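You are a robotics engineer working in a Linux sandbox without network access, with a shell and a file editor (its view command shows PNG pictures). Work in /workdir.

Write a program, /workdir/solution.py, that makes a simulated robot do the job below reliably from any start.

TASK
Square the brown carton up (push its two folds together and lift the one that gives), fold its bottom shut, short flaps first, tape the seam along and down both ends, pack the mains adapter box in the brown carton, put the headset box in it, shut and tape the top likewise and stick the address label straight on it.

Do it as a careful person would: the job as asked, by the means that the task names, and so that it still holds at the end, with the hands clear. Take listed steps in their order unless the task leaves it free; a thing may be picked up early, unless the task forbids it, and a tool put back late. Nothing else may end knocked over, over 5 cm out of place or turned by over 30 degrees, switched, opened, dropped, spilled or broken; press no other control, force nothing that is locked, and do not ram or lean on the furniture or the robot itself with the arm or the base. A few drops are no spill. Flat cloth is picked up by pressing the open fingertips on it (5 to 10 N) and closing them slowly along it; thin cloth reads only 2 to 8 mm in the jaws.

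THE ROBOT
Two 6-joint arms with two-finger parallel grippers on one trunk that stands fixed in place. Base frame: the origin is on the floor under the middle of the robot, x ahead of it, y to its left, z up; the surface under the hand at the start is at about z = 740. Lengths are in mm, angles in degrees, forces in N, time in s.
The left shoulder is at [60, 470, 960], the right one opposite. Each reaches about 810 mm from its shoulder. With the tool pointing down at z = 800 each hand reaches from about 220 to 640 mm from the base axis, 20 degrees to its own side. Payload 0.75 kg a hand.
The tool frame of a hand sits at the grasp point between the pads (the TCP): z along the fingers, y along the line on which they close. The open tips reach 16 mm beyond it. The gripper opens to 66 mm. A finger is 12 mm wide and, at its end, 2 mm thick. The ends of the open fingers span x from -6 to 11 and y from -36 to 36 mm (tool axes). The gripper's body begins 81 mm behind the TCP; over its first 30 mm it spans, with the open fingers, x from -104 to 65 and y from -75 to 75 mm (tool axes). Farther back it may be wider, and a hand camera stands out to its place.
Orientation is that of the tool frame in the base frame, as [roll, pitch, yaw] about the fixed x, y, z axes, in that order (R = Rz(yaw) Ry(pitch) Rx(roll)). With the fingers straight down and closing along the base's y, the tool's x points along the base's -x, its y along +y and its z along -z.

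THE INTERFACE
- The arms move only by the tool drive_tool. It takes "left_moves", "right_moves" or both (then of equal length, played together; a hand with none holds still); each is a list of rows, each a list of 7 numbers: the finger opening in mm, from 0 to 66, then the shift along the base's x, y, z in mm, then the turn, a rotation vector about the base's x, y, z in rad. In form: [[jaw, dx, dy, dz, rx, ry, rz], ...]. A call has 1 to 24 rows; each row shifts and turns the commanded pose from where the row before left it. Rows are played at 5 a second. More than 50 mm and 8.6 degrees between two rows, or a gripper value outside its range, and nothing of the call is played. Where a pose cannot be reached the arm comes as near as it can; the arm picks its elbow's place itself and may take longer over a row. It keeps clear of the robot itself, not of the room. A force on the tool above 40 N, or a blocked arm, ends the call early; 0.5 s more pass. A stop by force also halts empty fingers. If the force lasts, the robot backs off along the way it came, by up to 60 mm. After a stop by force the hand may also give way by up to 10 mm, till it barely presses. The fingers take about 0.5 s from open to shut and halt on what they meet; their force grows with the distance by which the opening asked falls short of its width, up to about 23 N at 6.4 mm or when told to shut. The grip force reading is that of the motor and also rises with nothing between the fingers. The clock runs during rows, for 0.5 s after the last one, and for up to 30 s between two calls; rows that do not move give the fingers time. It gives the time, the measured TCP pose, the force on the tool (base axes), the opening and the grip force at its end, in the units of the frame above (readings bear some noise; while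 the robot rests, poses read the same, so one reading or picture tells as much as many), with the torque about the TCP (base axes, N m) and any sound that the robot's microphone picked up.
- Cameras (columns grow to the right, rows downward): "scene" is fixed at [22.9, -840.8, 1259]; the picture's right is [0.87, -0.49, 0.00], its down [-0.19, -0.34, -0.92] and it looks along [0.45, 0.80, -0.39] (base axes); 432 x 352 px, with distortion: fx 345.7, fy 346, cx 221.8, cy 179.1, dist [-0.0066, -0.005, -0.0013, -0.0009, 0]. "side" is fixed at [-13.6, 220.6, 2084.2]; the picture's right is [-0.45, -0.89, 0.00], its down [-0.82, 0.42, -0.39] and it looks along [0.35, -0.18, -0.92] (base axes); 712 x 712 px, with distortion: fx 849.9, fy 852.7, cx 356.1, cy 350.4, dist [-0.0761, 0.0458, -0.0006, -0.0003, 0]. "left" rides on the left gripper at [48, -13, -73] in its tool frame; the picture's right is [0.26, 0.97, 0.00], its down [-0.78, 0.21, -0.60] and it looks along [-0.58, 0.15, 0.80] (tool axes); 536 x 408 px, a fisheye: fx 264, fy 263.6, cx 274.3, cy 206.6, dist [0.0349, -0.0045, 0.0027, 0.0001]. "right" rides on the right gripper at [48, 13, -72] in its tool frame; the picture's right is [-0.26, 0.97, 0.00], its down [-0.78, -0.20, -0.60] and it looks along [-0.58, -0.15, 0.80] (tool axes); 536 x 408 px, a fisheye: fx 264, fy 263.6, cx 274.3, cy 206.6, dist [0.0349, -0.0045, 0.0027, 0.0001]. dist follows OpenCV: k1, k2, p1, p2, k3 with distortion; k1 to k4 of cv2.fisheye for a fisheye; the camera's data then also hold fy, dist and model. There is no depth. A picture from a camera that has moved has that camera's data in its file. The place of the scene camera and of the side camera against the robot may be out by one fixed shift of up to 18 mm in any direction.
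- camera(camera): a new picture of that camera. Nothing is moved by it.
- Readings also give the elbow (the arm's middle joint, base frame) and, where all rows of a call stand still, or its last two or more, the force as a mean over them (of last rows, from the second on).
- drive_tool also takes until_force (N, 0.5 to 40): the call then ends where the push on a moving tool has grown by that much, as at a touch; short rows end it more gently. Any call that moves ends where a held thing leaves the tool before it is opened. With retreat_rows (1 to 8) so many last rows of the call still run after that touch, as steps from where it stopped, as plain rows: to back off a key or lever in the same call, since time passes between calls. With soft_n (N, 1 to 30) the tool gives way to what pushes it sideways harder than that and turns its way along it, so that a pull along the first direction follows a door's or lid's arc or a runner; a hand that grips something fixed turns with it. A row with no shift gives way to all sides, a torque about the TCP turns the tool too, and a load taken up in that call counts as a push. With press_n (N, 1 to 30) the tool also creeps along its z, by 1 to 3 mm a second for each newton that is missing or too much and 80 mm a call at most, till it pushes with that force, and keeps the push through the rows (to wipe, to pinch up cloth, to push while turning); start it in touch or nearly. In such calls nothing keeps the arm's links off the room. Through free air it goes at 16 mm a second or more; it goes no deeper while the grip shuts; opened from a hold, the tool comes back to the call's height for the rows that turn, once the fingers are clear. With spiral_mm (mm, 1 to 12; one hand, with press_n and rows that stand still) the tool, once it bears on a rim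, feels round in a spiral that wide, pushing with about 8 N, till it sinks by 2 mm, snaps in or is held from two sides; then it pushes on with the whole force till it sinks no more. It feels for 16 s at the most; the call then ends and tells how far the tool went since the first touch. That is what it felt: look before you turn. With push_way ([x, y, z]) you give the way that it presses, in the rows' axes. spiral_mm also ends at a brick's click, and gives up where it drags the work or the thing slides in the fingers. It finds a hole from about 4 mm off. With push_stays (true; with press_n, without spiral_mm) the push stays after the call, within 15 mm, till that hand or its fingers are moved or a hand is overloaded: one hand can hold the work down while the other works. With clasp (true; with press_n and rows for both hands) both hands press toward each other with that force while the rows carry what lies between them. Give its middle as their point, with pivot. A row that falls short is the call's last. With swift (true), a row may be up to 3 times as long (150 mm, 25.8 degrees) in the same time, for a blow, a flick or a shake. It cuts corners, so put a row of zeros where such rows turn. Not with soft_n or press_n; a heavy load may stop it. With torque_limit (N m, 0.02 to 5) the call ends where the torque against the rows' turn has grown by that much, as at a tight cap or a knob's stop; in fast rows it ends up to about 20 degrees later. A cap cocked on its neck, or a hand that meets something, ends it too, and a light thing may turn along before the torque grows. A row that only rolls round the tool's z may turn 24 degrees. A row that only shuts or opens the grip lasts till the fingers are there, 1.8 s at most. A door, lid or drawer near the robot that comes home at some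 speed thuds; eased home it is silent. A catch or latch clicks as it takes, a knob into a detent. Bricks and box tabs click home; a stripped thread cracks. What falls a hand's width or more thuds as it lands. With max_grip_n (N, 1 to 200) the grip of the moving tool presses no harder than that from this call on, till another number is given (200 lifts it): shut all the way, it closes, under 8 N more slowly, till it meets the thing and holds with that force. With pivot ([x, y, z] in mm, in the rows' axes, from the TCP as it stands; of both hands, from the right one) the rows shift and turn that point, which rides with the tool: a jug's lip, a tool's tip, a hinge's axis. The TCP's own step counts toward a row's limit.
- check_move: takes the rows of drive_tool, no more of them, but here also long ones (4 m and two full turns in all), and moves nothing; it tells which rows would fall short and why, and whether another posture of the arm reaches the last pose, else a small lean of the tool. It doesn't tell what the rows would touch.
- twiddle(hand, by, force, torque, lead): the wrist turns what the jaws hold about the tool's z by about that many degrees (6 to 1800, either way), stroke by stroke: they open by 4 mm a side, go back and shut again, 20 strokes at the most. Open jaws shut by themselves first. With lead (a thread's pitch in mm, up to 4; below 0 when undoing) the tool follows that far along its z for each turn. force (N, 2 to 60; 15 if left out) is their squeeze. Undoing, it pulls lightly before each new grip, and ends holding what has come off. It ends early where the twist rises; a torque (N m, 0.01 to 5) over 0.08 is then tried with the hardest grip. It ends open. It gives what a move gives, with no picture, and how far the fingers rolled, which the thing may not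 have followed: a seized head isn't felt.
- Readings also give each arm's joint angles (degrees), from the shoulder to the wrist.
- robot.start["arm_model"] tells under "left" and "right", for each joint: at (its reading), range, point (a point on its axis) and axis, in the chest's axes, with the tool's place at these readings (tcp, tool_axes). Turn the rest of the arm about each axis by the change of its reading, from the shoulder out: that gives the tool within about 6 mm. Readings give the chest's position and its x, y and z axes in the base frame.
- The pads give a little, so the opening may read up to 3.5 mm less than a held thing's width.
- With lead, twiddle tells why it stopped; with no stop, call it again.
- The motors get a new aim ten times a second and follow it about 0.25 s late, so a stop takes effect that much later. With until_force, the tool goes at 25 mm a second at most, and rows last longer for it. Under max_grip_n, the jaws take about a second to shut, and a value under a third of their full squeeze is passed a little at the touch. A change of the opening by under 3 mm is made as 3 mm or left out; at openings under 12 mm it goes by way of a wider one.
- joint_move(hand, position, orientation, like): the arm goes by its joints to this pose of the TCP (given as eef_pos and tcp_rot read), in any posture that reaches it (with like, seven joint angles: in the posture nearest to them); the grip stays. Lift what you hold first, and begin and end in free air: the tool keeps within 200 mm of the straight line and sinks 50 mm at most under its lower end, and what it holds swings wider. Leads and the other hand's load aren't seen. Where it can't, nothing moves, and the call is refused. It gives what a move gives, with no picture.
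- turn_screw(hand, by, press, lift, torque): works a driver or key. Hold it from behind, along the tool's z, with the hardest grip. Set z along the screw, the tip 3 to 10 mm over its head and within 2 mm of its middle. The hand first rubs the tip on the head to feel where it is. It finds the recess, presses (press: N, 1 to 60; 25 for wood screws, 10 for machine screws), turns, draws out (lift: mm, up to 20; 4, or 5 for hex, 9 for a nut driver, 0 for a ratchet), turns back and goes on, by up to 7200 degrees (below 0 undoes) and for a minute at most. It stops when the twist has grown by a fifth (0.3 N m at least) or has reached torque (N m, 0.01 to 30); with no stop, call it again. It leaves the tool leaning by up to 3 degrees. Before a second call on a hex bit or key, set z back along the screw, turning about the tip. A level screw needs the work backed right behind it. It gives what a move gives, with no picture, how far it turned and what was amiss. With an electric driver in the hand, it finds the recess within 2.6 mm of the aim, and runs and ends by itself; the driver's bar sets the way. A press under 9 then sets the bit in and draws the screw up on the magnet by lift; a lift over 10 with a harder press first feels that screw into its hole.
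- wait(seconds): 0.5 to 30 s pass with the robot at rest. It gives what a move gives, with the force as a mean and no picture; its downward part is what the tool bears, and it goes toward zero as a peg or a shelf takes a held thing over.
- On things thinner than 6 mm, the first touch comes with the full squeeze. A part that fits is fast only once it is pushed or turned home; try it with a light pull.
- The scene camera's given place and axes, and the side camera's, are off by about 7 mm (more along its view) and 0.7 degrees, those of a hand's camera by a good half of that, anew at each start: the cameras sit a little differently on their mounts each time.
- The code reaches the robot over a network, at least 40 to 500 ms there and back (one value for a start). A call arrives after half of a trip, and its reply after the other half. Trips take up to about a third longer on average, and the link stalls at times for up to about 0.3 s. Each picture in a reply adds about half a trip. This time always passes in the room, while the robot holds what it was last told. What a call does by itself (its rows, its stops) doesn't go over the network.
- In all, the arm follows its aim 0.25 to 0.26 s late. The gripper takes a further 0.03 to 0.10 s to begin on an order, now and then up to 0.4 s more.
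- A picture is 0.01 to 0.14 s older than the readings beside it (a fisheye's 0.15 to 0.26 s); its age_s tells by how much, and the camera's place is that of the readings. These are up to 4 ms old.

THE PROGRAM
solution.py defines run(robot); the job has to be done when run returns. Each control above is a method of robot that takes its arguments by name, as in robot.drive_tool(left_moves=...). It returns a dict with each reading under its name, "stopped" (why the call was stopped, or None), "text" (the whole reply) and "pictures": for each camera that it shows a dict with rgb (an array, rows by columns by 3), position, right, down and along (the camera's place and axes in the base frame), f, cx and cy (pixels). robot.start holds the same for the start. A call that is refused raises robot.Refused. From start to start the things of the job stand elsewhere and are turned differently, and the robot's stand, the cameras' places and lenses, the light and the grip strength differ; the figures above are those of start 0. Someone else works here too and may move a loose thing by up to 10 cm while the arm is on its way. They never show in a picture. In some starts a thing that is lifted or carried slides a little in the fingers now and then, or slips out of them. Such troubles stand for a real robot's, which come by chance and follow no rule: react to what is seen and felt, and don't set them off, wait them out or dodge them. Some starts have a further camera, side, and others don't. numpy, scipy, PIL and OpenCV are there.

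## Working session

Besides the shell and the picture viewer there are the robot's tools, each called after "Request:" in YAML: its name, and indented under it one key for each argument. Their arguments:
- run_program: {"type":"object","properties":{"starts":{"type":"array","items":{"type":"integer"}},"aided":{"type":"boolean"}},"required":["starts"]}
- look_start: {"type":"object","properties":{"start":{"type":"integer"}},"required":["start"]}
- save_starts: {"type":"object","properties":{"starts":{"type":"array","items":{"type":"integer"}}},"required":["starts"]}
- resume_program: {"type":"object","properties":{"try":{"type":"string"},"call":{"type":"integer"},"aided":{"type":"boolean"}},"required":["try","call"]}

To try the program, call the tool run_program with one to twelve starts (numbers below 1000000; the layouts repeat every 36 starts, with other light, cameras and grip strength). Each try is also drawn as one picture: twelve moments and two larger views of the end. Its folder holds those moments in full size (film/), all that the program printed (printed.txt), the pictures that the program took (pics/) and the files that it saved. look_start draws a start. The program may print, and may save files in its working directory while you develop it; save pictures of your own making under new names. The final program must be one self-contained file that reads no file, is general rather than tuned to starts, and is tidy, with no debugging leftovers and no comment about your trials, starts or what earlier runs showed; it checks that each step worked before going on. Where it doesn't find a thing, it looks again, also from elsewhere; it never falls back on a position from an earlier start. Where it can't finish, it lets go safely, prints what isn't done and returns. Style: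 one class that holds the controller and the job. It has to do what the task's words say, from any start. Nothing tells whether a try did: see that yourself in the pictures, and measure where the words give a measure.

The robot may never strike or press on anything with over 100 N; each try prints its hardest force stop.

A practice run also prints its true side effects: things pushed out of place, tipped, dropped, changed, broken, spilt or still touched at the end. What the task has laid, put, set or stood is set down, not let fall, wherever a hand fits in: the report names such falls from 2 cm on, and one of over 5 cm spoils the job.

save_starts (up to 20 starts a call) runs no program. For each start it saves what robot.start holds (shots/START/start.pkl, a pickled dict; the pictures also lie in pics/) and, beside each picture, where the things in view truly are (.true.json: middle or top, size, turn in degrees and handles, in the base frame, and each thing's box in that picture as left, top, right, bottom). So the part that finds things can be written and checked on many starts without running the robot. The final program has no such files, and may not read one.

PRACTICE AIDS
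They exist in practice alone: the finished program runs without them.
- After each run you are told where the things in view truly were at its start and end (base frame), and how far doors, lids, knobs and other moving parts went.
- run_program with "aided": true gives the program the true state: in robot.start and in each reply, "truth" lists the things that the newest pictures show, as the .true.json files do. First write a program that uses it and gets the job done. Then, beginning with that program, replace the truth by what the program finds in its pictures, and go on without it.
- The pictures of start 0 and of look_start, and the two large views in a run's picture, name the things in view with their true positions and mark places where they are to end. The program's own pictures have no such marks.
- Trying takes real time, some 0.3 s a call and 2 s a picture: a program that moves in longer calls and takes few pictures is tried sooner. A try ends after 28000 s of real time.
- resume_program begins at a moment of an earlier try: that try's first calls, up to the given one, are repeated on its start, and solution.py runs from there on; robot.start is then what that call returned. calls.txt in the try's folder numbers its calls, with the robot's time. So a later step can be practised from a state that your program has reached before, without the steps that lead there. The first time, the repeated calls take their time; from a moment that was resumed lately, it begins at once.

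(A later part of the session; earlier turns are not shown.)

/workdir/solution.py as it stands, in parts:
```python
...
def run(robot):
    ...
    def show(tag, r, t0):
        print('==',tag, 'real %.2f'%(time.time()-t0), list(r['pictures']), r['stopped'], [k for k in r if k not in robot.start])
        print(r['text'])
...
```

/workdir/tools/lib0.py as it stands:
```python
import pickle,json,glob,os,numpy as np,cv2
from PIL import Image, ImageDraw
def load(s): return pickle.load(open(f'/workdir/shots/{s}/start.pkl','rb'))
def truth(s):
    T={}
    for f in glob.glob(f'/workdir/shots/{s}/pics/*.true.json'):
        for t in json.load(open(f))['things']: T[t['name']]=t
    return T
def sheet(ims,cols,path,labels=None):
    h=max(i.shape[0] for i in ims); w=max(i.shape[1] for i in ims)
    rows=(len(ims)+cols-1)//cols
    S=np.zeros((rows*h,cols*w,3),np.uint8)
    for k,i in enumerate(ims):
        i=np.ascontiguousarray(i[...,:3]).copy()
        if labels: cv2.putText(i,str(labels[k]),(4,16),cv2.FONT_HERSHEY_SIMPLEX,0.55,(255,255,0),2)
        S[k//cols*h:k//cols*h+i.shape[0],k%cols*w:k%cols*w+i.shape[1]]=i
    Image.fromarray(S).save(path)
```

```bash
cd /workdir; ls -R runs/003_start0 | head -70; cut -c1-400 runs/003_start0/printed.txt; cat runs/003_start0/calls.txt | cut -c1-200
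```

```text
runs/003_start0:
calls.txt
film
film.png
pics
printed.txt
solution.py

runs/003_start0/film:
00_0s.png
01_0s.png
02_9s.png
03_9s.png
04_9s.png
05_19s.png
06_19s.png
07_19s.png
08_19s.png
09_19s.png
10_19s.png
11_19s.png

runs/003_start0/pics:
000_left.json
000_left.png
000_right.json
000_right.png
000_scene.json
000_scene.png
000_side.json
000_side.png
009_right.json
009_right.png
013_side.json
013_side.png
014_scene.json
014_scene.png
/workdir/runs/003_start0 ['.link', 'solution.py', 'printed.txt', 'pics'] True
['Refused', 'start']
== a real 1.22 [] None ["right joints allow a turn about the tool's z of"]
time_s: 2.6
left_eef_pos: [370.3, 193.9, 1016.9]
left_tcp_rot: [179.1, -0.9, 179.9]
left_ft_force: [-3.3, 2.3, -2.4]
left_torque: [-0.11, -0.05, -0.03]
left_finger_gap: 66.1
left_grip_force: 0.0
left_joint angles: [41.6, 12.0, 0.0, 82.7, 0.0, 86.6, 41.5]
left_elbow: [149.8, 389.9, 1241.0]
right_eef_pos: [334.8, -414.0, 997.3]
right_tcp_rot: [-179.9, -0.9, -179.9]
right_ft_force: [6.2, 1.3, 1.9]
right_torque: [-0.06, -0.07, -0.08]
right_finger_gap: 66.1
right_grip_force: 0.1
right_joint angles: [11.4, -12.8, 0.0, 116.0, 0.1, 77.7, 11.3]
right_elbow: [52.0, -471.8, 1266.0]
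right joints allow a turn about the tool's z of: [160.0, -180.0]
chest position: [0.0, -0.1, 960.0]
chest axes: [[1.0, 0.0, 0.0], [0.0, 1.0, 0.0], [0.0, 0.0, 1.0]]
[334.5, -414.1, 997.2] [-179.9, -0.9, -179.8] 3.7 0.4685537815093994
[333.8, -414.4, 996.9] [-179.9, -1.0, -179.8] 9.2 2.299942970275879
[334.0, -414.2, 996.3] [-180.0, -0.9, -179.8] [5.0, 2.1, 2.1] 10.1 0.7294657230377197
[334.6, -414.2, 994.8] [-180.0, -0.7, -179.8] [3.6, 2.2, 2.7] 11.0 0.4282853603363037
[334.0, -414.4, 993.0] [-180.0, -0.7, -179.8] [3.8, 1.3, 3.0] 11.9 0.4461495876312256
[334.6, -414.2, 991.7] [179.9, -0.4, -179.8] [1.3, 0.9, 2.4] 12.7 0.4210028648376465
== cam real 0.93 ['right'] None ['taken']
taken
{'stopped': None, 'text': 'right hand would fall short: row 1 (row 1: the arm is stretched; short by 216.0 mm and 0.0 degrees; no clear posture reaches the last pose from here)', 'right hand would fall short': 'row 1 (row 1: the arm is stretched; short by 216.0 mm and 0.0 degrees; no clear posture reaches the last pose from here)', 'truth': [{'name': 'brown carton', 'centre': [471.0, -62.0, 742.0]
2.4187681674957275 dict_keys(['stopped', 'text', 'time_s', 'left_eef_pos', 'left_tcp_rot', 'left_ft_force', 'left_mean force', 'left_torque', 'left_finger_gap', 'left_grip_force', 'left_joint angles', 'left_elbow', 'right_eef_pos', 'right_tcp_rot', 'right_ft_force', 'right_mean force', 'right_torque', 'right_finger_gap', 'right_grip_force', 'right_joint angles', 'right_elbow', 'chest position', 'c
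[{'name': 'brown carton', 'centre': [471.0, -62.0, 742.0], 'size': [220.0, 101.0, 4.0], 'yaw': -88.0, 'tilt': 0, 'foot_top_z': [740.0, 743.0]}, {'name': 'mains adapter box', 'centre': [308.0, 115.0, 758.0], 'size': [100.0, 54.0, 36.0], 'yaw': 91.0, 'tilt': 0, 'foot_top_z': [740.0, 776.0]}, {'name': 'brown carton inside', 'top': [427.0, -63.0, 818.0], 'size': [208.0, 138.0], 'yaw': -88.0}, {'name':
1.3089320659637451
0.4709818363189697
1 2.6 s drive_tool
2 3.7 s drive_tool
3 9.2 s drive_tool
4 10.1 s drive_tool
5 11.0 s drive_tool
6 11.9 s drive_tool
7 12.7 s drive_tool
8 12.9 s camera
9 13.1 s check_move
10 18.8 s wait
11 19.0 s camera
12 19.2 s camera
```

View /workdir/runs/003_start0/film.png

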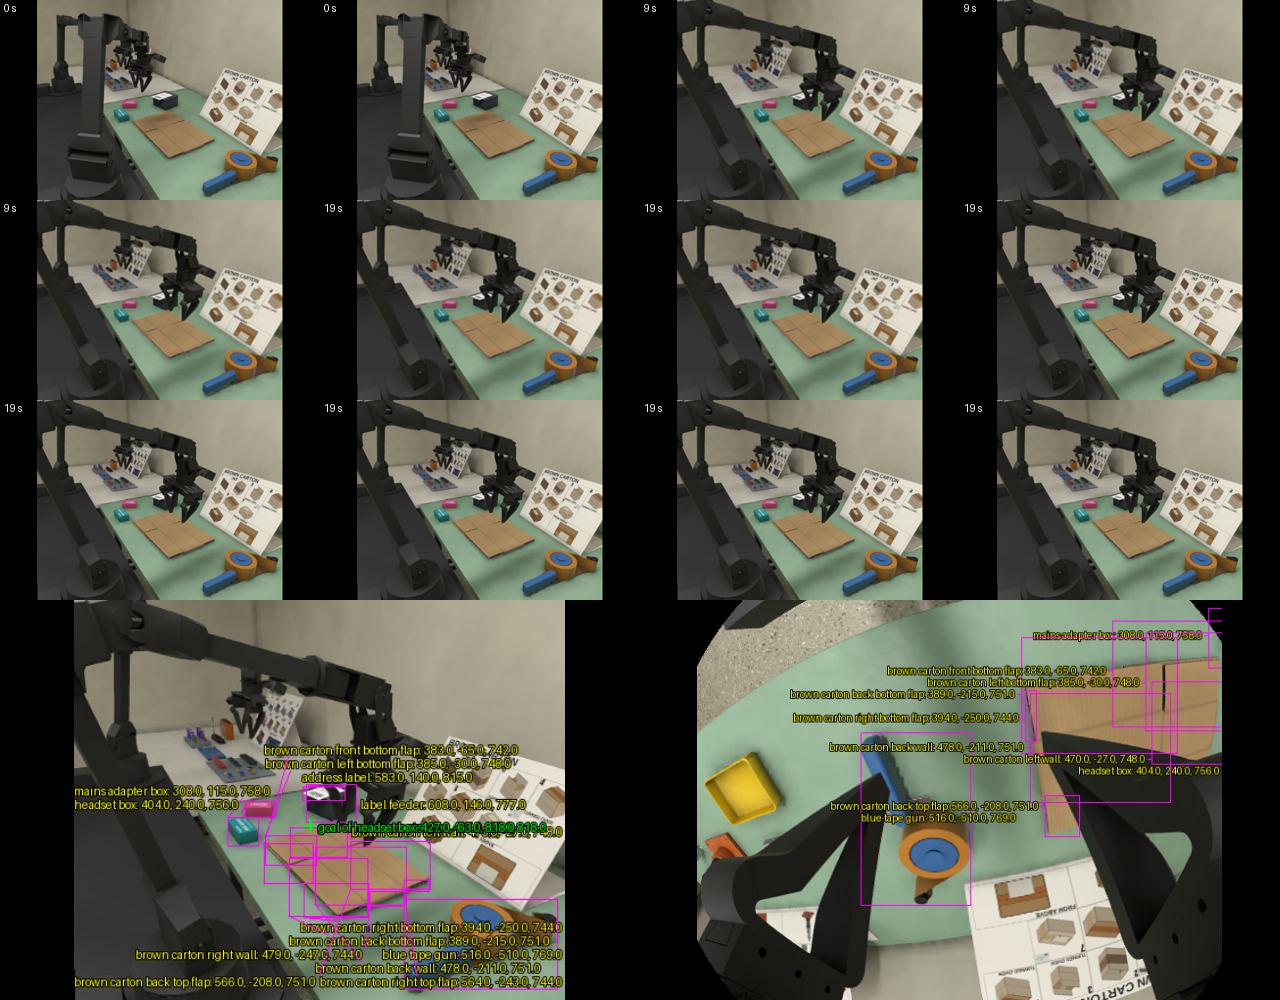

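```bash
cd /workdir
cat > tools/dev.py <<'E'
import numpy as np, cv2, pickle, os, json
from scipy.spatial.transform import Rotation as Rot
np.set_printoptions(precision=1,suppress=True,linewidth=200)
A=lambda *a: np.array(a,float)
X,Y,Z=np.eye(3)
def rot(axis,deg): return Rot.from_rotvec(np.asarray(axis,float)/np.linalg.norm(axis)*np.radians(deg)).as_matrix()
def unit(v): v=np.asarray(v,float); return v/np.linalg.norm(v)
def frame(z,y):
    z=unit(z); y=unit(np.asarray(y,float)-z*np.dot(y,z)); return np.column_stack([np.cross(y,z),y,z])
def frame_x(z,x):
    z=unit(z); x=unit(np.asarray(x,float)-z*np.dot(x,z)); return np.column_stack([x,np.cross(z,x),z])
DOWN=np.diag([-1.,1,-1])
SH={'left':A(60,470,960),'right':A(60,-470,960)}
SG={'left':-1,'right':1}
LO=A(-175,-104,2,-175,-105,-175); HI=A(175,70,178,175,126,175)
def fk(h,q,full=False):
    s=SG[h]; R1=rot(Z,s*q[0]); el=SH[h]+R1@rot(Y,q[1])@A(60,0,300)
    R3=R1@rot(Y,q[1]+q[2]); w=el+R3[:,2]*300
    R=R3@rot(Z,s*q[3])@rot(Y,q[4])@rot(Z,s*q[5]); p=w+R[:,2]*199.7
    return (p,R,el,w) if full else (p,R)
def ik(h,p,R,like=None,both=False):
    s=SG[h]; w=p-R[:,2]*199.7-SH[h]; az=np.degrees(np.arctan2(w[1],w[0])); r=np.hypot(w[0],w[1]); d=np.linalg.norm(w); a=305.94;b=300
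    if d>a+b: return None
    base=np.degrees(np.arctan2(r,w[2])); al=np.degrees(np.arccos((a*a+d*d-b*b)/(2*a*d))); be=np.degrees(np.arccos((b*b+d*d-a*a)/(2*b*d)))
    q2=base-al-11.31; q3=base+be-q2
    M=(rot(Z,az)@rot(Y,q2+q3)).T@R; out=[]
    for sg in (1,-1):
        q5=sg*np.degrees(np.arccos(np.clip(M[2,2],-1,1))); q4=np.degrees(np.arctan2(sg*M[1,2],sg*M[0,2])); q6=np.degrees(np.arctan2(sg*M[2,1],-sg*M[2,0]))
        out.append(A(s*az,q2,q3,s*q4,q5,s*q6))
    if both: return out
    if like is None: return out[0]
    return min(out,key=lambda q:np.abs(q-like).sum())
def margin(q): return -99 if q is None else float(np.minimum(q-LO,HI-q).min())
def project(c,P):
    P=np.atleast_2d(P)-c['position']; x=P@c['right']; y=P@c['down']; z=P@c['along']; k=c['dist']
    if c['model']=='fisheye':
        r=np.hypot(x,y)+1e-9; t=np.arctan2(r,z); t2=t*t; td=t*(1+t2*(k[0]+t2*(k[1]+t2*(k[2]+t2*k[3])))); u,v=x/r*td,y/r*td
    else:
        x=x/z;y=y/z; r2=x*x+y*y; g=1+r2*(k[0]+r2*(k[1]+r2*k[4])); u=x*g+2*k[2]*x*y+k[3]*(r2+2*x*x); v=y*g+k[2]*(r2+2*y*y)+2*k[3]*x*y
    return np.stack([c['cx']+c['f']*u,c['cy']+c['fy']*v],-1)
def rays(c,uv):
    uv=np.atleast_2d(uv).astype(float); u=(uv[:,0]-c['cx'])/c['f']; v=(uv[:,1]-c['cy'])/c['fy']; k=c['dist']
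    if c['model']=='fisheye':
        td=np.hypot(u,v)+1e-9; t=td.copy()
        for _ in range(8): t2=t*t; t=td/(1+t2*(k[0]+t2*(k[1]+t2*(k[2]+t2*k[3]))))
        d=np.stack([u/td*np.sin(t),v/td*np.sin(t),np.cos(t)],-1)
    else:
        x,y=u.copy(),v.copy()
        for _ in range(8):
            r2=x*x+y*y; g=1+r2*(k[0]+r2*(k[1]+r2*k[4])); x,y=(u-2*k[2]*x*y-k[3]*(r2+2*x*x))/g,(v-k[2]*(r2+2*y*y)-2*k[3]*x*y)/g
        d=np.stack([x,y,np.ones_like(x)],-1); d/=np.linalg.norm(d,axis=1)[:,None]
    return d@np.array([c['right'],c['down'],c['along']])
def onplane(c,uv,z):
    d=rays(c,uv); return c['position']+d*((z-c['position'][2])/d[:,2])[:,None]
def ortho(c,x0,x1,y0,y1,z,res=1.):
    xs=np.arange(x1,x0,-res); ys=np.arange(y1,y0,-res); XX,YY=np.meshgrid(xs,ys,indexing='ij')
    P=np.stack([XX,YY,np.full_like(XX,z)],-1).reshape(-1,3); uv=project(c,P); uv[(P-c['position'])@c['along']<1]=-9
    return cv2.remap(c['rgb'],uv.reshape(*XX.shape,2).astype(np.float32),None,cv2.INTER_CUBIC)
class Dev:
    def __init__(s,robot):
        s.robot=robot; s.r=robot.start; s.cmd={}; s.jaw={}; s.T={}; s.n=0; s.log=[]
        s.take(robot.start)
        for h in SH: s.cmd[h]=s.pose(h); s.jaw[h]=66. if s.r[h+'_finger_gap']>62 else 0.
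    def take(s,r):
        if 'left_eef_pos' in r: s.r=r
        for t in r.get('truth') or []: s.T[t['name'].replace('brown carton ','').replace('brown ','')]=t
    def pose(s,h): return A(*s.r[h+'_eef_pos']),Rot.from_euler('xyz',s.r[h+'_tcp_rot'],degrees=True).as_matrix()
    def q(s,h): return np.delete(A(*s.r[h+'_joint angles']),2)
    def force(s,h): return A(*s.r[h+'_ft_force'])
    def pic(s,*cams,tag=''):
        out=[]
        for c in cams:
            r=s.robot.camera(camera=c); s.take(r); p=r['pictures'][c]; out.append(p)
            s.n+=1; pickle.dump(dict(p=p,r={k:v for k,v in s.r.items() if k not in('pictures','truth')},T=dict(s.T),cam=c),open(f'p{s.n:03d}_{tag}_{c}.pkl','wb'))
        return out
    def go(s,left=None,right=None,step=30,turn=7,**kw):
        """left/right: list of waypoints (p,R,jaw); None parts keep the last. Equal count if both."""
        W={h:w for h,w in (('left',left),('right',right)) if w is not None}
        W={h:(w if isinstance(w,list) else [w]) for h,w in W.items()}
        rows={h:[] for h in W}; cur={h:s.cmd[h] for h in W}; after={h:[] for h in W}
        for i in range(len(next(iter(W.values())))):
            D={}
            for h in W:
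                w=tuple(W[h][i])+(None,)*3; p=cur[h][0] if w[0] is None else np.asarray(w[0],float); R=cur[h][1] if w[1] is None else w[1]
                if w[2] is not None: s.jaw[h]=float(w[2])
                D[h]=(p-cur[h][0],Rot.from_matrix(R@cur[h][1].T).as_rotvec()); cur[h]=(p,R)
            n=max(1,*[int(np.ceil(max(np.linalg.norm(d)/step,np.degrees(np.linalg.norm(r))/turn)-1e-6)) for d,r in D.values()])
            for h,(d,r) in D.items(): rows[h]+=[[s.jaw[h],*map(float,d/n),*map(float,r/n)]]*n
        N=len(next(iter(rows.values())))
        for i in range(0,N,24):
            r=s.robot.drive_tool(**{h+'_moves':rows[h][i:i+24] for h in W},**kw); s.take(r)
            extra={k:v for k,v in r.items() if k not in s.robot.start and k!='truth' and 'joints allow' not in k and 'mean force' not in k}
            if r['stopped'] or extra: print('  !',r['stopped'],extra)
            if r['stopped']:
                for h in W: s.cmd[h]=s.pose(h)
                return r['stopped']
        for h in W: s.cmd[h]=cur[h]
    def one(s,h,*w,**kw): return s.go(**{h:list(w[0]) if isinstance(w[0],list) else w},**kw)
    def by(s,h,d,jaw=None,**kw): return s.go(**{h:(s.cmd[h][0]+np.asarray(d,float),None,jaw)},**kw)
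    def grip(s,h,jaw,**kw): return s.go(**{h:[(None,None,jaw)]*3},**kw)
    def wait(s,t): s.take(s.robot.wait(seconds=t))
    def jm(s,h,p,R,like=None):
        kw={} if like is None else dict(like=[float(v) for v in np.insert(like,2,0)])
        r=s.robot.joint_move(hand=h,position=[float(v) for v in p],orientation=[float(v) for v in Rot.from_matrix(R).as_euler('xyz',degrees=True)],**kw); s.take(r); s.cmd[h]=(np.asarray(p,float),R)
        if r['stopped']: print('  !',r['stopped'])
    def say(s,tag,hands=('left','right')):
        o=f"{tag} t={s.r['time_s']}"
        for h in hands:
            p,R=s.pose(h); o+=f" |{h[0]} {p} e{p-s.cmd[h][0]} F{s.force(h)} g{s.r[h+'_finger_gap']}"
        print(o)
    def angles(s):
        g=lambda n:'%4s'%(int(s.T[n]['now']) if n in s.T else '?'); c=s.T['carton']
        return f"c{A(*c['centre']).astype(int)} yaw{c['yaw']} tilt{c['tilt']} walls"+''.join(g(n+' wall') for n in('left','back','right'))+' bot(FBLR)'+''.join(g(n+' bottom flap') for n in('front','back','left','right'))+' top'+''.join(g(n+' top flap') for n in('front','back','left','right'))
E
cat > tools/show.py <<'E'
import sys,glob,pickle; sys.path.insert(0,'/workdir/tools')
from lib0 import *
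run=sorted(glob.glob('/workdir/runs/%s*'%(sys.argv[1] if sys.argv[1]!='-' else '')))[-1]
pat=sys.argv[2].split(','); cols=int(sys.argv[3]) if len(sys.argv)>3 else 3; W=int(sys.argv[4]) if len(sys.argv)>4 else 536
fs=sorted(set(f for p in pat for f in glob.glob(f'{run}/p*{p}*.pkl')))
ims=[]
for f in fs:
    im=pickle.load(open(f,'rb'))['p']['rgb']
    if len(sys.argv)>5: b=list(map(int,sys.argv[5].split(','))); im=im[b[1]:b[3],b[0]:b[2]]
    k=W/im.shape[1]; ims.append(cv2.resize(im,None,fx=k,fy=k,interpolation=cv2.INTER_CUBIC if k>1 else cv2.INTER_AREA))
sheet(ims,cols,'/workdir/view/a.png',[os.path.basename(f)[1:-4] for f in fs]); print(run,len(fs))
E
python3 -c "
import sys; sys.path.insert(0,'tools')
from lib0 import *; from dev import *
for s in (0,5):
  d=load(s)
  for h in SH:
    q=np.delete(A(*d['arm_model'][h]['at']),2); p,R=fk(h,q); print(p,d[h+'_eef_pos'],np.abs(R.T-np.array(d['arm_model'][h]['tool_axes'])).max(),ik(h,p,R)-q)
ims=[ortho(load(s)['pictures']['side'],50,950,-850,550,740,4.) for s in range(36)]
for im in ims:
    for y in (470,-470): cv2.circle(im,(int((550-y)/4),int((950-60)/4)),150,(255,0,0),1)
sheet(ims,6,'view/a.png',list(range(36)))
"
```

```text
[ 370.7  193.5 1016.9] [370.3, 193.5, 1017.1] 0.0008368332430459084 [ 0.  0. -0. -0.  0.  0.]
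[ 333.4 -115.1  991.9] [333.3, -115.6, 991.9] 0.0008436784279134708 [ 0.  0. -0.  0.  0. -0.]
[ 355.9  310.1 1004.6] [355.5, 310.3, 1004.3] 0.0008539796903667338 [-0. -0. -0. -0.  0.  0.]
[ 348.1  -52.1 1018.2] [348.0, -52.6, 1018.4] 0.0008681400060765445 [ 0.  0. -0.  0.  0.  0.]
```

View /workdir/view/a.png

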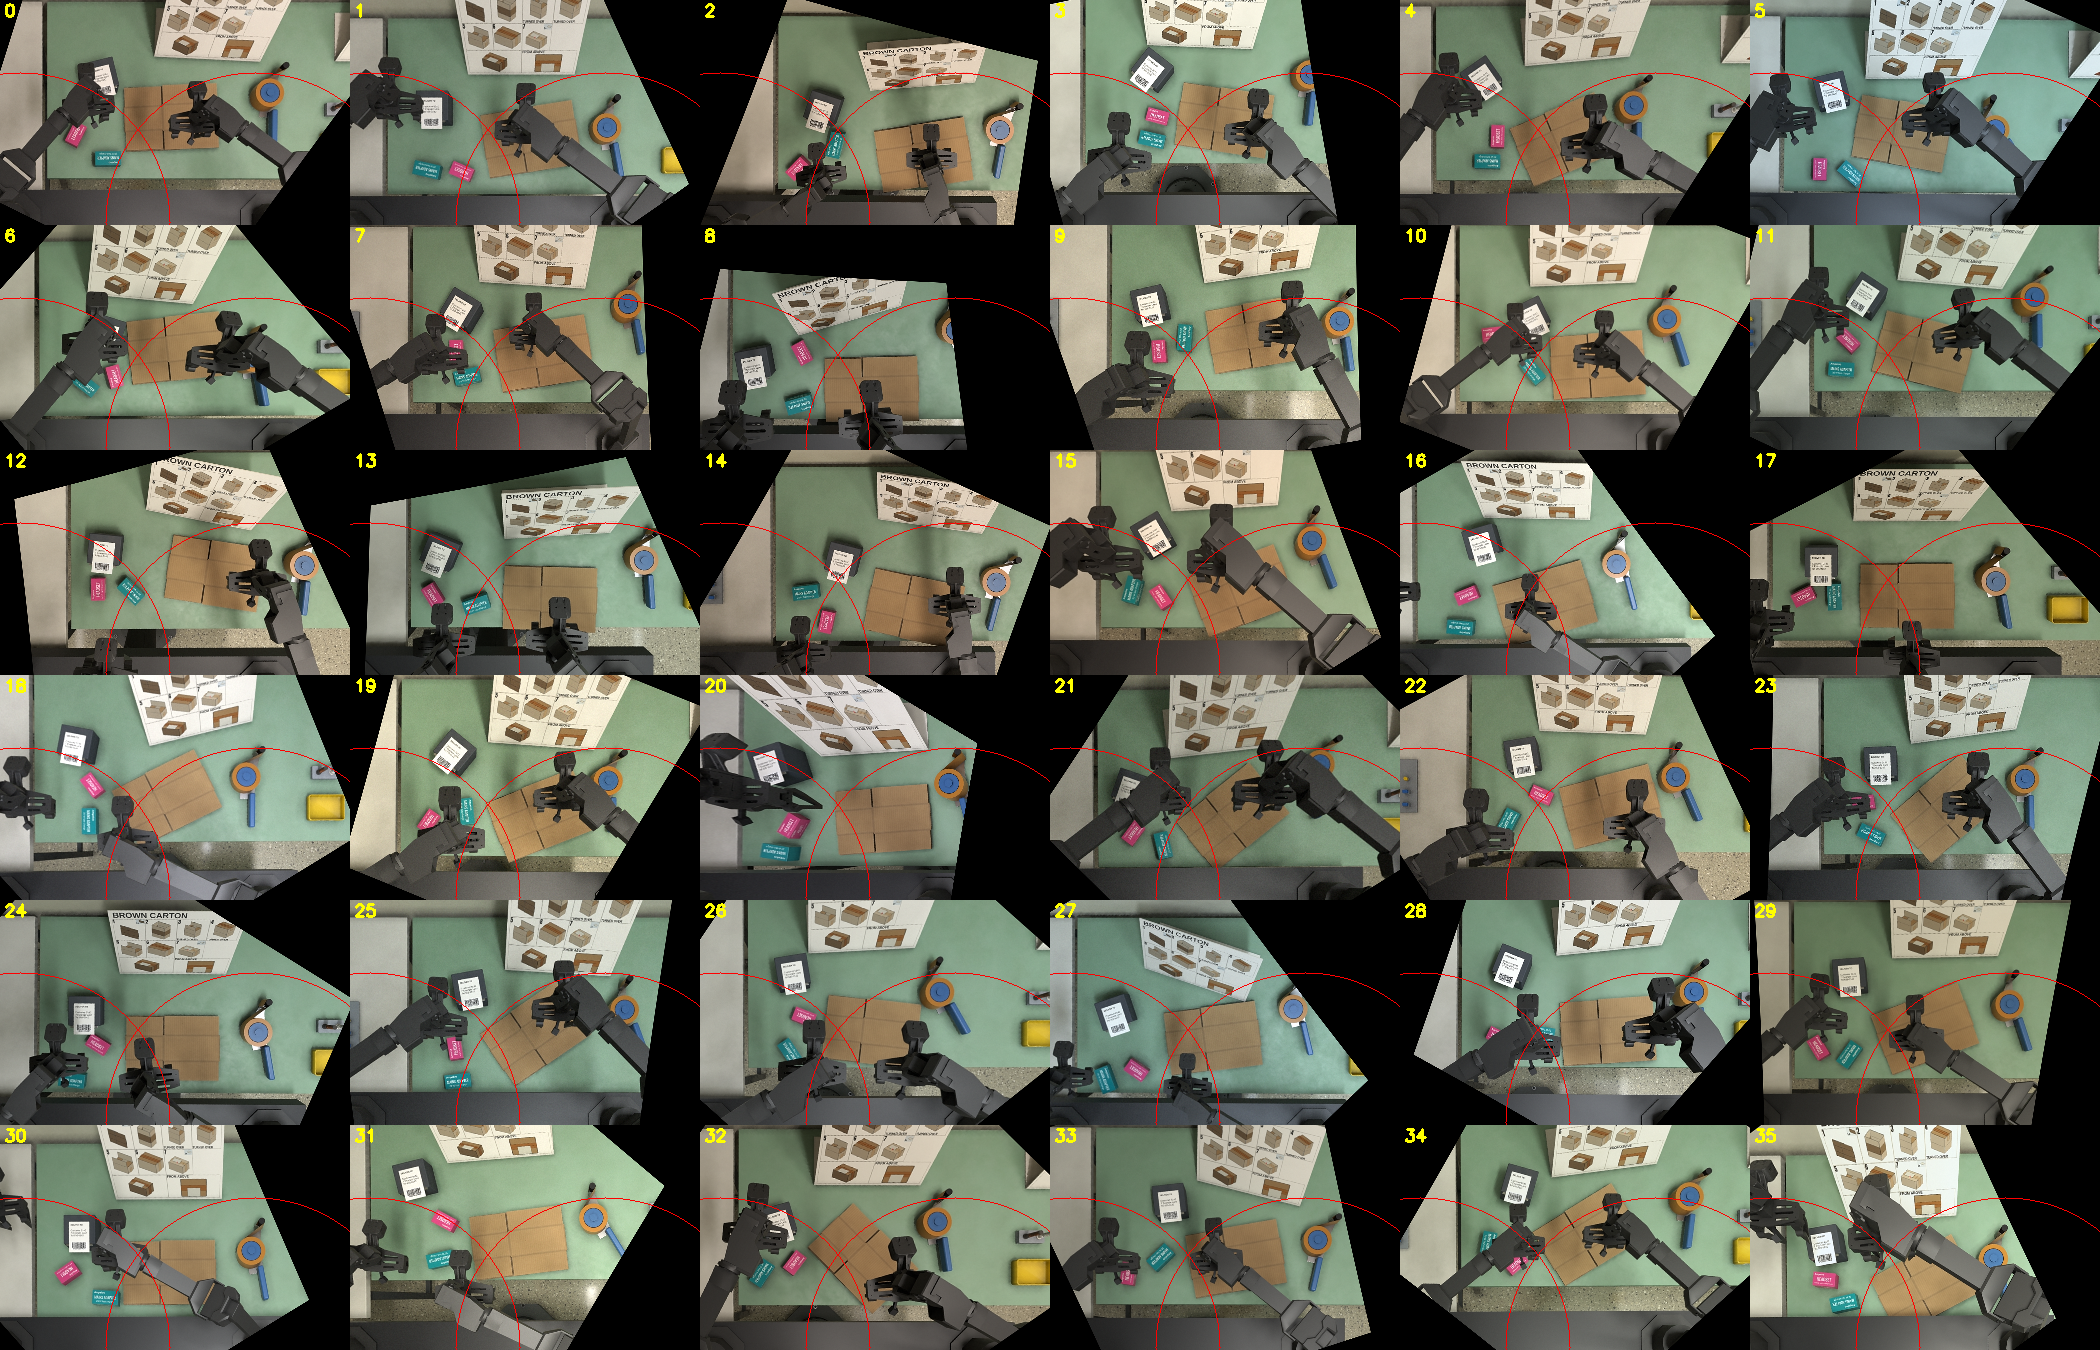

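```bash
cd /workdir; cat > solution.py <<'E'
import sys; sys.path.insert(0,'/workdir/tools')
from dev import *
def run(robot):
    d=Dev(robot)
    d.go(left=(A(300,150,950),DOWN,66),right=(A(380,-450,900),DOWN,66)); d.say('a')
    d.pic('right',tag='gun'); print(d.T['blue tape gun'])
    g=A(*d.T['blue tape gun']['centre'])
    d.go(right=(g+A(130,0,85),DOWN,66)); d.pic('right',tag='gun')
    d.go(right=(g+A(100,70,65),frame(A(0,-.3,-1),X),66)); d.pic('right',tag='gun')
    d.go(right=(A(330,-150,950),DOWN,66))
    R=frame_x(A(0,1,-.2),-Z)
    d.go(right=(A(330,-20,1020),R,66),left=(A(300,150,950),DOWN,0)); d.pic('right',tag='hand')
    d.go(left=(A(300,150,950),rot(Z,-90)@DOWN,0)); d.pic('right',tag='hand')
    d.go(left=(A(300,150,950),rot(Z,-90)@DOWN,66)); d.grip('left',66); d.pic('right',tag='hand')
    d.say('b')
E
```

```text
(no output)
```

Request:
run_program:
  starts: [24]
  aided: true

```text
start 24: the program ran to its end; ended at 24 s after 14 calls; force stops 0; side effects: none; picture: runs/004_start24/film.png
truly, at the start (base frame, mm): brown carton middle [366.0, -50.0, 742.0], turned -90.0 degrees; mains adapter box middle [244.0, 263.0, 758.0], turned -97.0 degrees; brown carton inside top [321.0, -50.0, 818.0], turned -90.0 degrees; headset box middle [380.0, 165.0, 756.0], turned -121.0 degrees; address label middle [481.0, 205.0, 815.0], turned -90.0 degrees; label feeder middle [507.0, 205.0, 777.0], turned -90.0 degrees; brown carton left wall middle [366.0, -15.0, 748.0], turned to 2.0 degrees (shut 90.0, open 0.0); brown carton left bottom flap middle [281.0, -15.0, 748.0], turned to 0.0 degrees (shut 90.0, open 0.0); brown carton front bottom flap middle [277.0, -50.0, 742.0], turned to 0.0 degrees (shut 90.0, open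 0.0); brown carton left top flap middle [451.0, -15.0, 748.0], turned to 0.0 degrees (shut 90.0, open 0.0); brown carton front top flap middle [455.0, -50.0, 742.0], turned to 0.0 degrees (shut 90.0, open 0.0); brown carton back wall middle [366.0, -200.0, 751.0], turned to 178.0 degrees (shut 90.0, open 0.0); brown carton back bottom flap middle [277.0, -200.0, 751.0], turned to 0.0 degrees (shut 90.0, open 0.0); brown carton back top flap middle [455.0, -200.0, 751.0], turned to 0.0 degrees (shut 90.0, open 0.0)
truly, at the end (base frame, mm): brown carton middle [366.0, -50.0, 742.0], turned -90.0 degrees; mains adapter box middle [244.0, 263.0, 758.0], turned -97.0 degrees; brown carton inside top [321.0, -50.0, 818.0], turned -90.0 degrees; headset box middle [380.0, 165.0, 756.0], turned -121.0 degrees; address label middle [481.0, 205.0, 815.0], turned -90.0 degrees; brown carton left bottom flap middle [281.0, -15.0, 748.0], turned to 0.0 degrees (shut 90.0, open 0.0); brown carton left wall middle [366.0, -15.0, 748.0], turned to 2.0 degrees (shut 90.0, open 0.0); brown carton front bottom flap middle [277.0, -50.0, 742.0], turned to 0.0 degrees (shut 90.0, open 0.0); label feeder middle [507.0, 205.0, 777.0], turned -90.0 degrees; brown carton left top flap middle [451.0, -15.0, 748.0], turned to 0.0 degrees (shut 90.0, open 0.0); brown carton front top flap middle [455.0, -50.0, 742.0], turned to 0.0 degrees (shut 90.0, open 0.0); brown carton back bottom flap middle [277.0, -200.0, 751.0], turned to 0.0 degrees (shut 90.0, open 0.0); brown carton back wall middle [366.0, -200.0, 751.0], turned to 178.0 degrees (shut 90.0, open 0.0); brown carton back top flap middle [455.0, -200.0, 751.0], turned to 0.0 degrees (shut 90.0, open 0.0)
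truly, parts that move: brown carton left wall turns from 90 (shut) to 0 (open) degrees: 2 at the start, 2 to 2 on the way, 2 at the end; brown carton left bottom flap turns from 90 (shut) to 0 (open) degrees: 0 at the start, 0 to 0 on the way, 0 at the end; brown carton front bottom flap turns from 90 (shut) to 0 (open) degrees: 0 at the start, 0 to 0 on the way, 0 at the end; brown carton left top flap turns from 90 (shut) to 0 (open) degrees: 0 at the start, 0 to 0 on the way, 0 at the end; brown carton front top flap turns from 90 (shut) to 0 (open) degrees: 0 at the start, 0 to 0 on the way, 0 at the end; brown carton back wall turns from 90 (shut) to 0 (open) degrees: 178 at the start, 178 to 178 on the way, 178 at the end; brown carton back bottom flap turns from 90 (shut) to 0 (open) degrees: 0 at the start, 0 to 0 on the way, 0 at the end; brown carton back top flap turns from 90 (shut) to 0 (open) degrees: 0 at the start, 0 to 0 on the way, 0 at the end
a t=3.4 |l [303.6 150.3 949.3] e[ 3.6  0.3 -0.7] F[ 4.  -4.1  0.7] g66.0 |r [ 378.7 -447.3  909.7] e[-1.3  2.7  9.7] F[1.2 0.6 2.9] g66.0
{'name': 'blue tape gun', 'centre': [400.0, -461.0, 769.0], 'size': [307.0, 125.0, 58.0], 'yaw': 10.0, 'tilt': 0, 'foot_top_z': [740.0, 798.0], 'handles': [[311.0, -494.0, 769.0]]}
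b t=23.7 |l [296.9 150.4 950.3] e[-3.1  0.4  0.3] F[-5.   4.6 -1.7] g66.0 |r [ 326.4  -21.4 1021.9] e[-3.6 -1.4  1.9] F[-4.  -3.6  1.9] g66.0
```

```bash
cd /workdir; python3 tools/show.py - gun,hand 3 660
```

```text
/workdir/runs/004_start24 6
```

View /workdir/view/a.png

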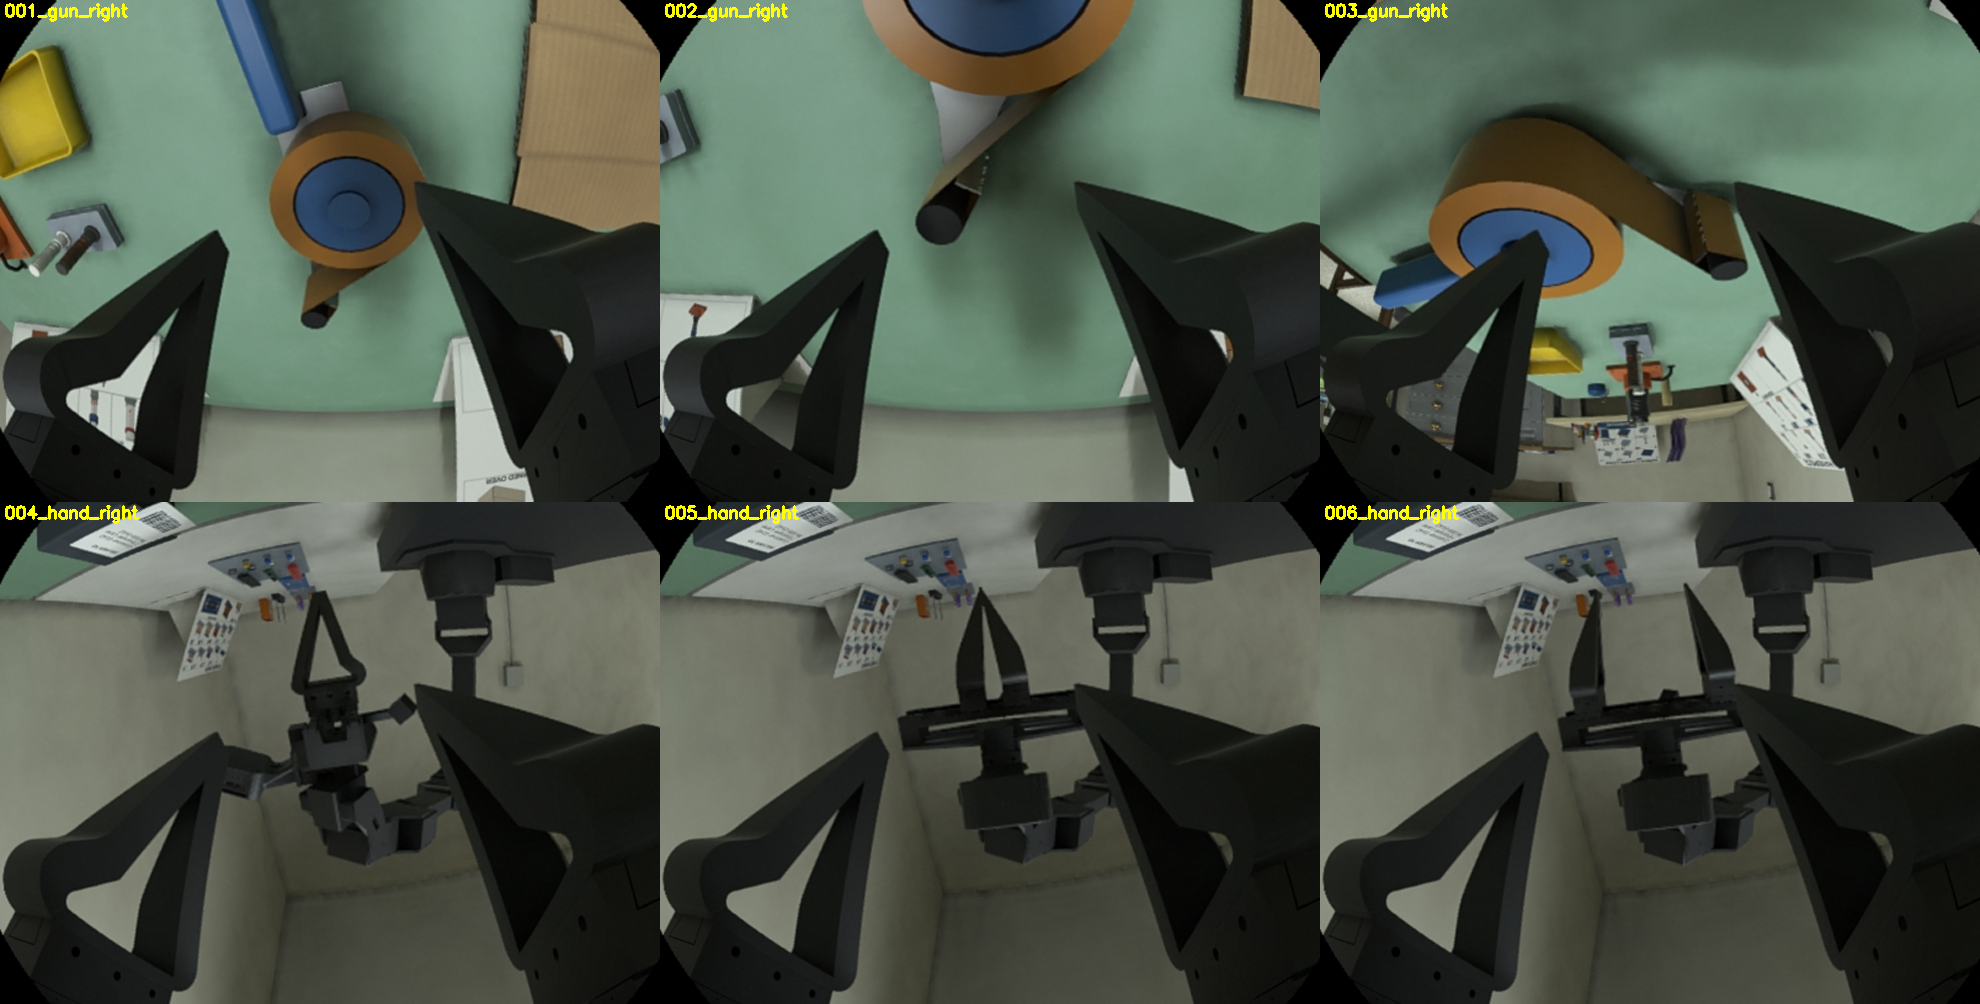

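```bash
cd /workdir; cat > tools/rect.py <<'E'
import sys; sys.path.insert(0,'/workdir/tools')
from dev import *; from lib0 import sheet
def rect(c,o,eu,ev,ur,vr,res=.4,grid=20,gain=1.):
    us=np.arange(ur[0],ur[1],res); vs=np.arange(vr[1],vr[0],-res); U,V=np.meshgrid(us,vs)
    P=o+U[...,None]*eu+V[...,None]*ev; uv=project(c,P.reshape(-1,3)).reshape(*U.shape,2).astype(np.float32)
    im=np.clip(cv2.remap(c['rgb'],uv,None,cv2.INTER_CUBIC)*float(gain),0,255).astype(np.uint8); g=im.copy()
    for u in range(int(np.ceil(ur[0]/grid))*grid,int(ur[1]),grid):
        x=int((u-ur[0])/res); cv2.line(g,(x,0),(x,g.shape[0]),(255,255,255) if u else (255,0,0),1); cv2.putText(im,str(u),(x+1,12),0,.35,(255,255,0),1)
    for v in range(int(np.ceil(vr[0]/grid))*grid,int(vr[1]),grid):
        y=int((vr[1]-v)/res); cv2.line(g,(0,y),(g.shape[1],y),(255,255,255) if v else (255,0,0),1); cv2.putText(im,str(v),(1,y-1),0,.35,(255,255,0),1)
    return cv2.addWeighted(im,.75,g,.25,0)
E
python3 -c "
import sys; sys.path.insert(0,'tools')
from rect import *
import glob
F=sorted(glob.glob('runs/004*/p0*.pkl')); L=[pickle.load(open(f,'rb')) for f in F]
ims=[]
for k in (3,5):
    r=L[k]['r']; p=A(*r['left_eef_pos']); R=Rot.from_euler('xyz',r['left_tcp_rot'],degrees=True).as_matrix()
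    ims.append(rect(L[k]['p'],p,R[:,0] if k==3 else R[:,1],-R[:,2],(-140,120),(-40,240),.45,20,2.2))
c=load=pickle.load(open('shots/2/start.pkl','rb'))['pictures']['side']
u=rot(Z,-10)@X
ims.append(rect(c,A(404,-627,790),u,np.cross(Z,u),(-170,170),(-90,90),.45))
u=rot(Z,10)@X
ims.append(rect(L[1]['p'],A(400,-461,795),u,np.cross(Z,u),(40,190),(-90,70),.25,10))
sheet(ims,2,'view/a.png')
"
```

```text
(no output)
```

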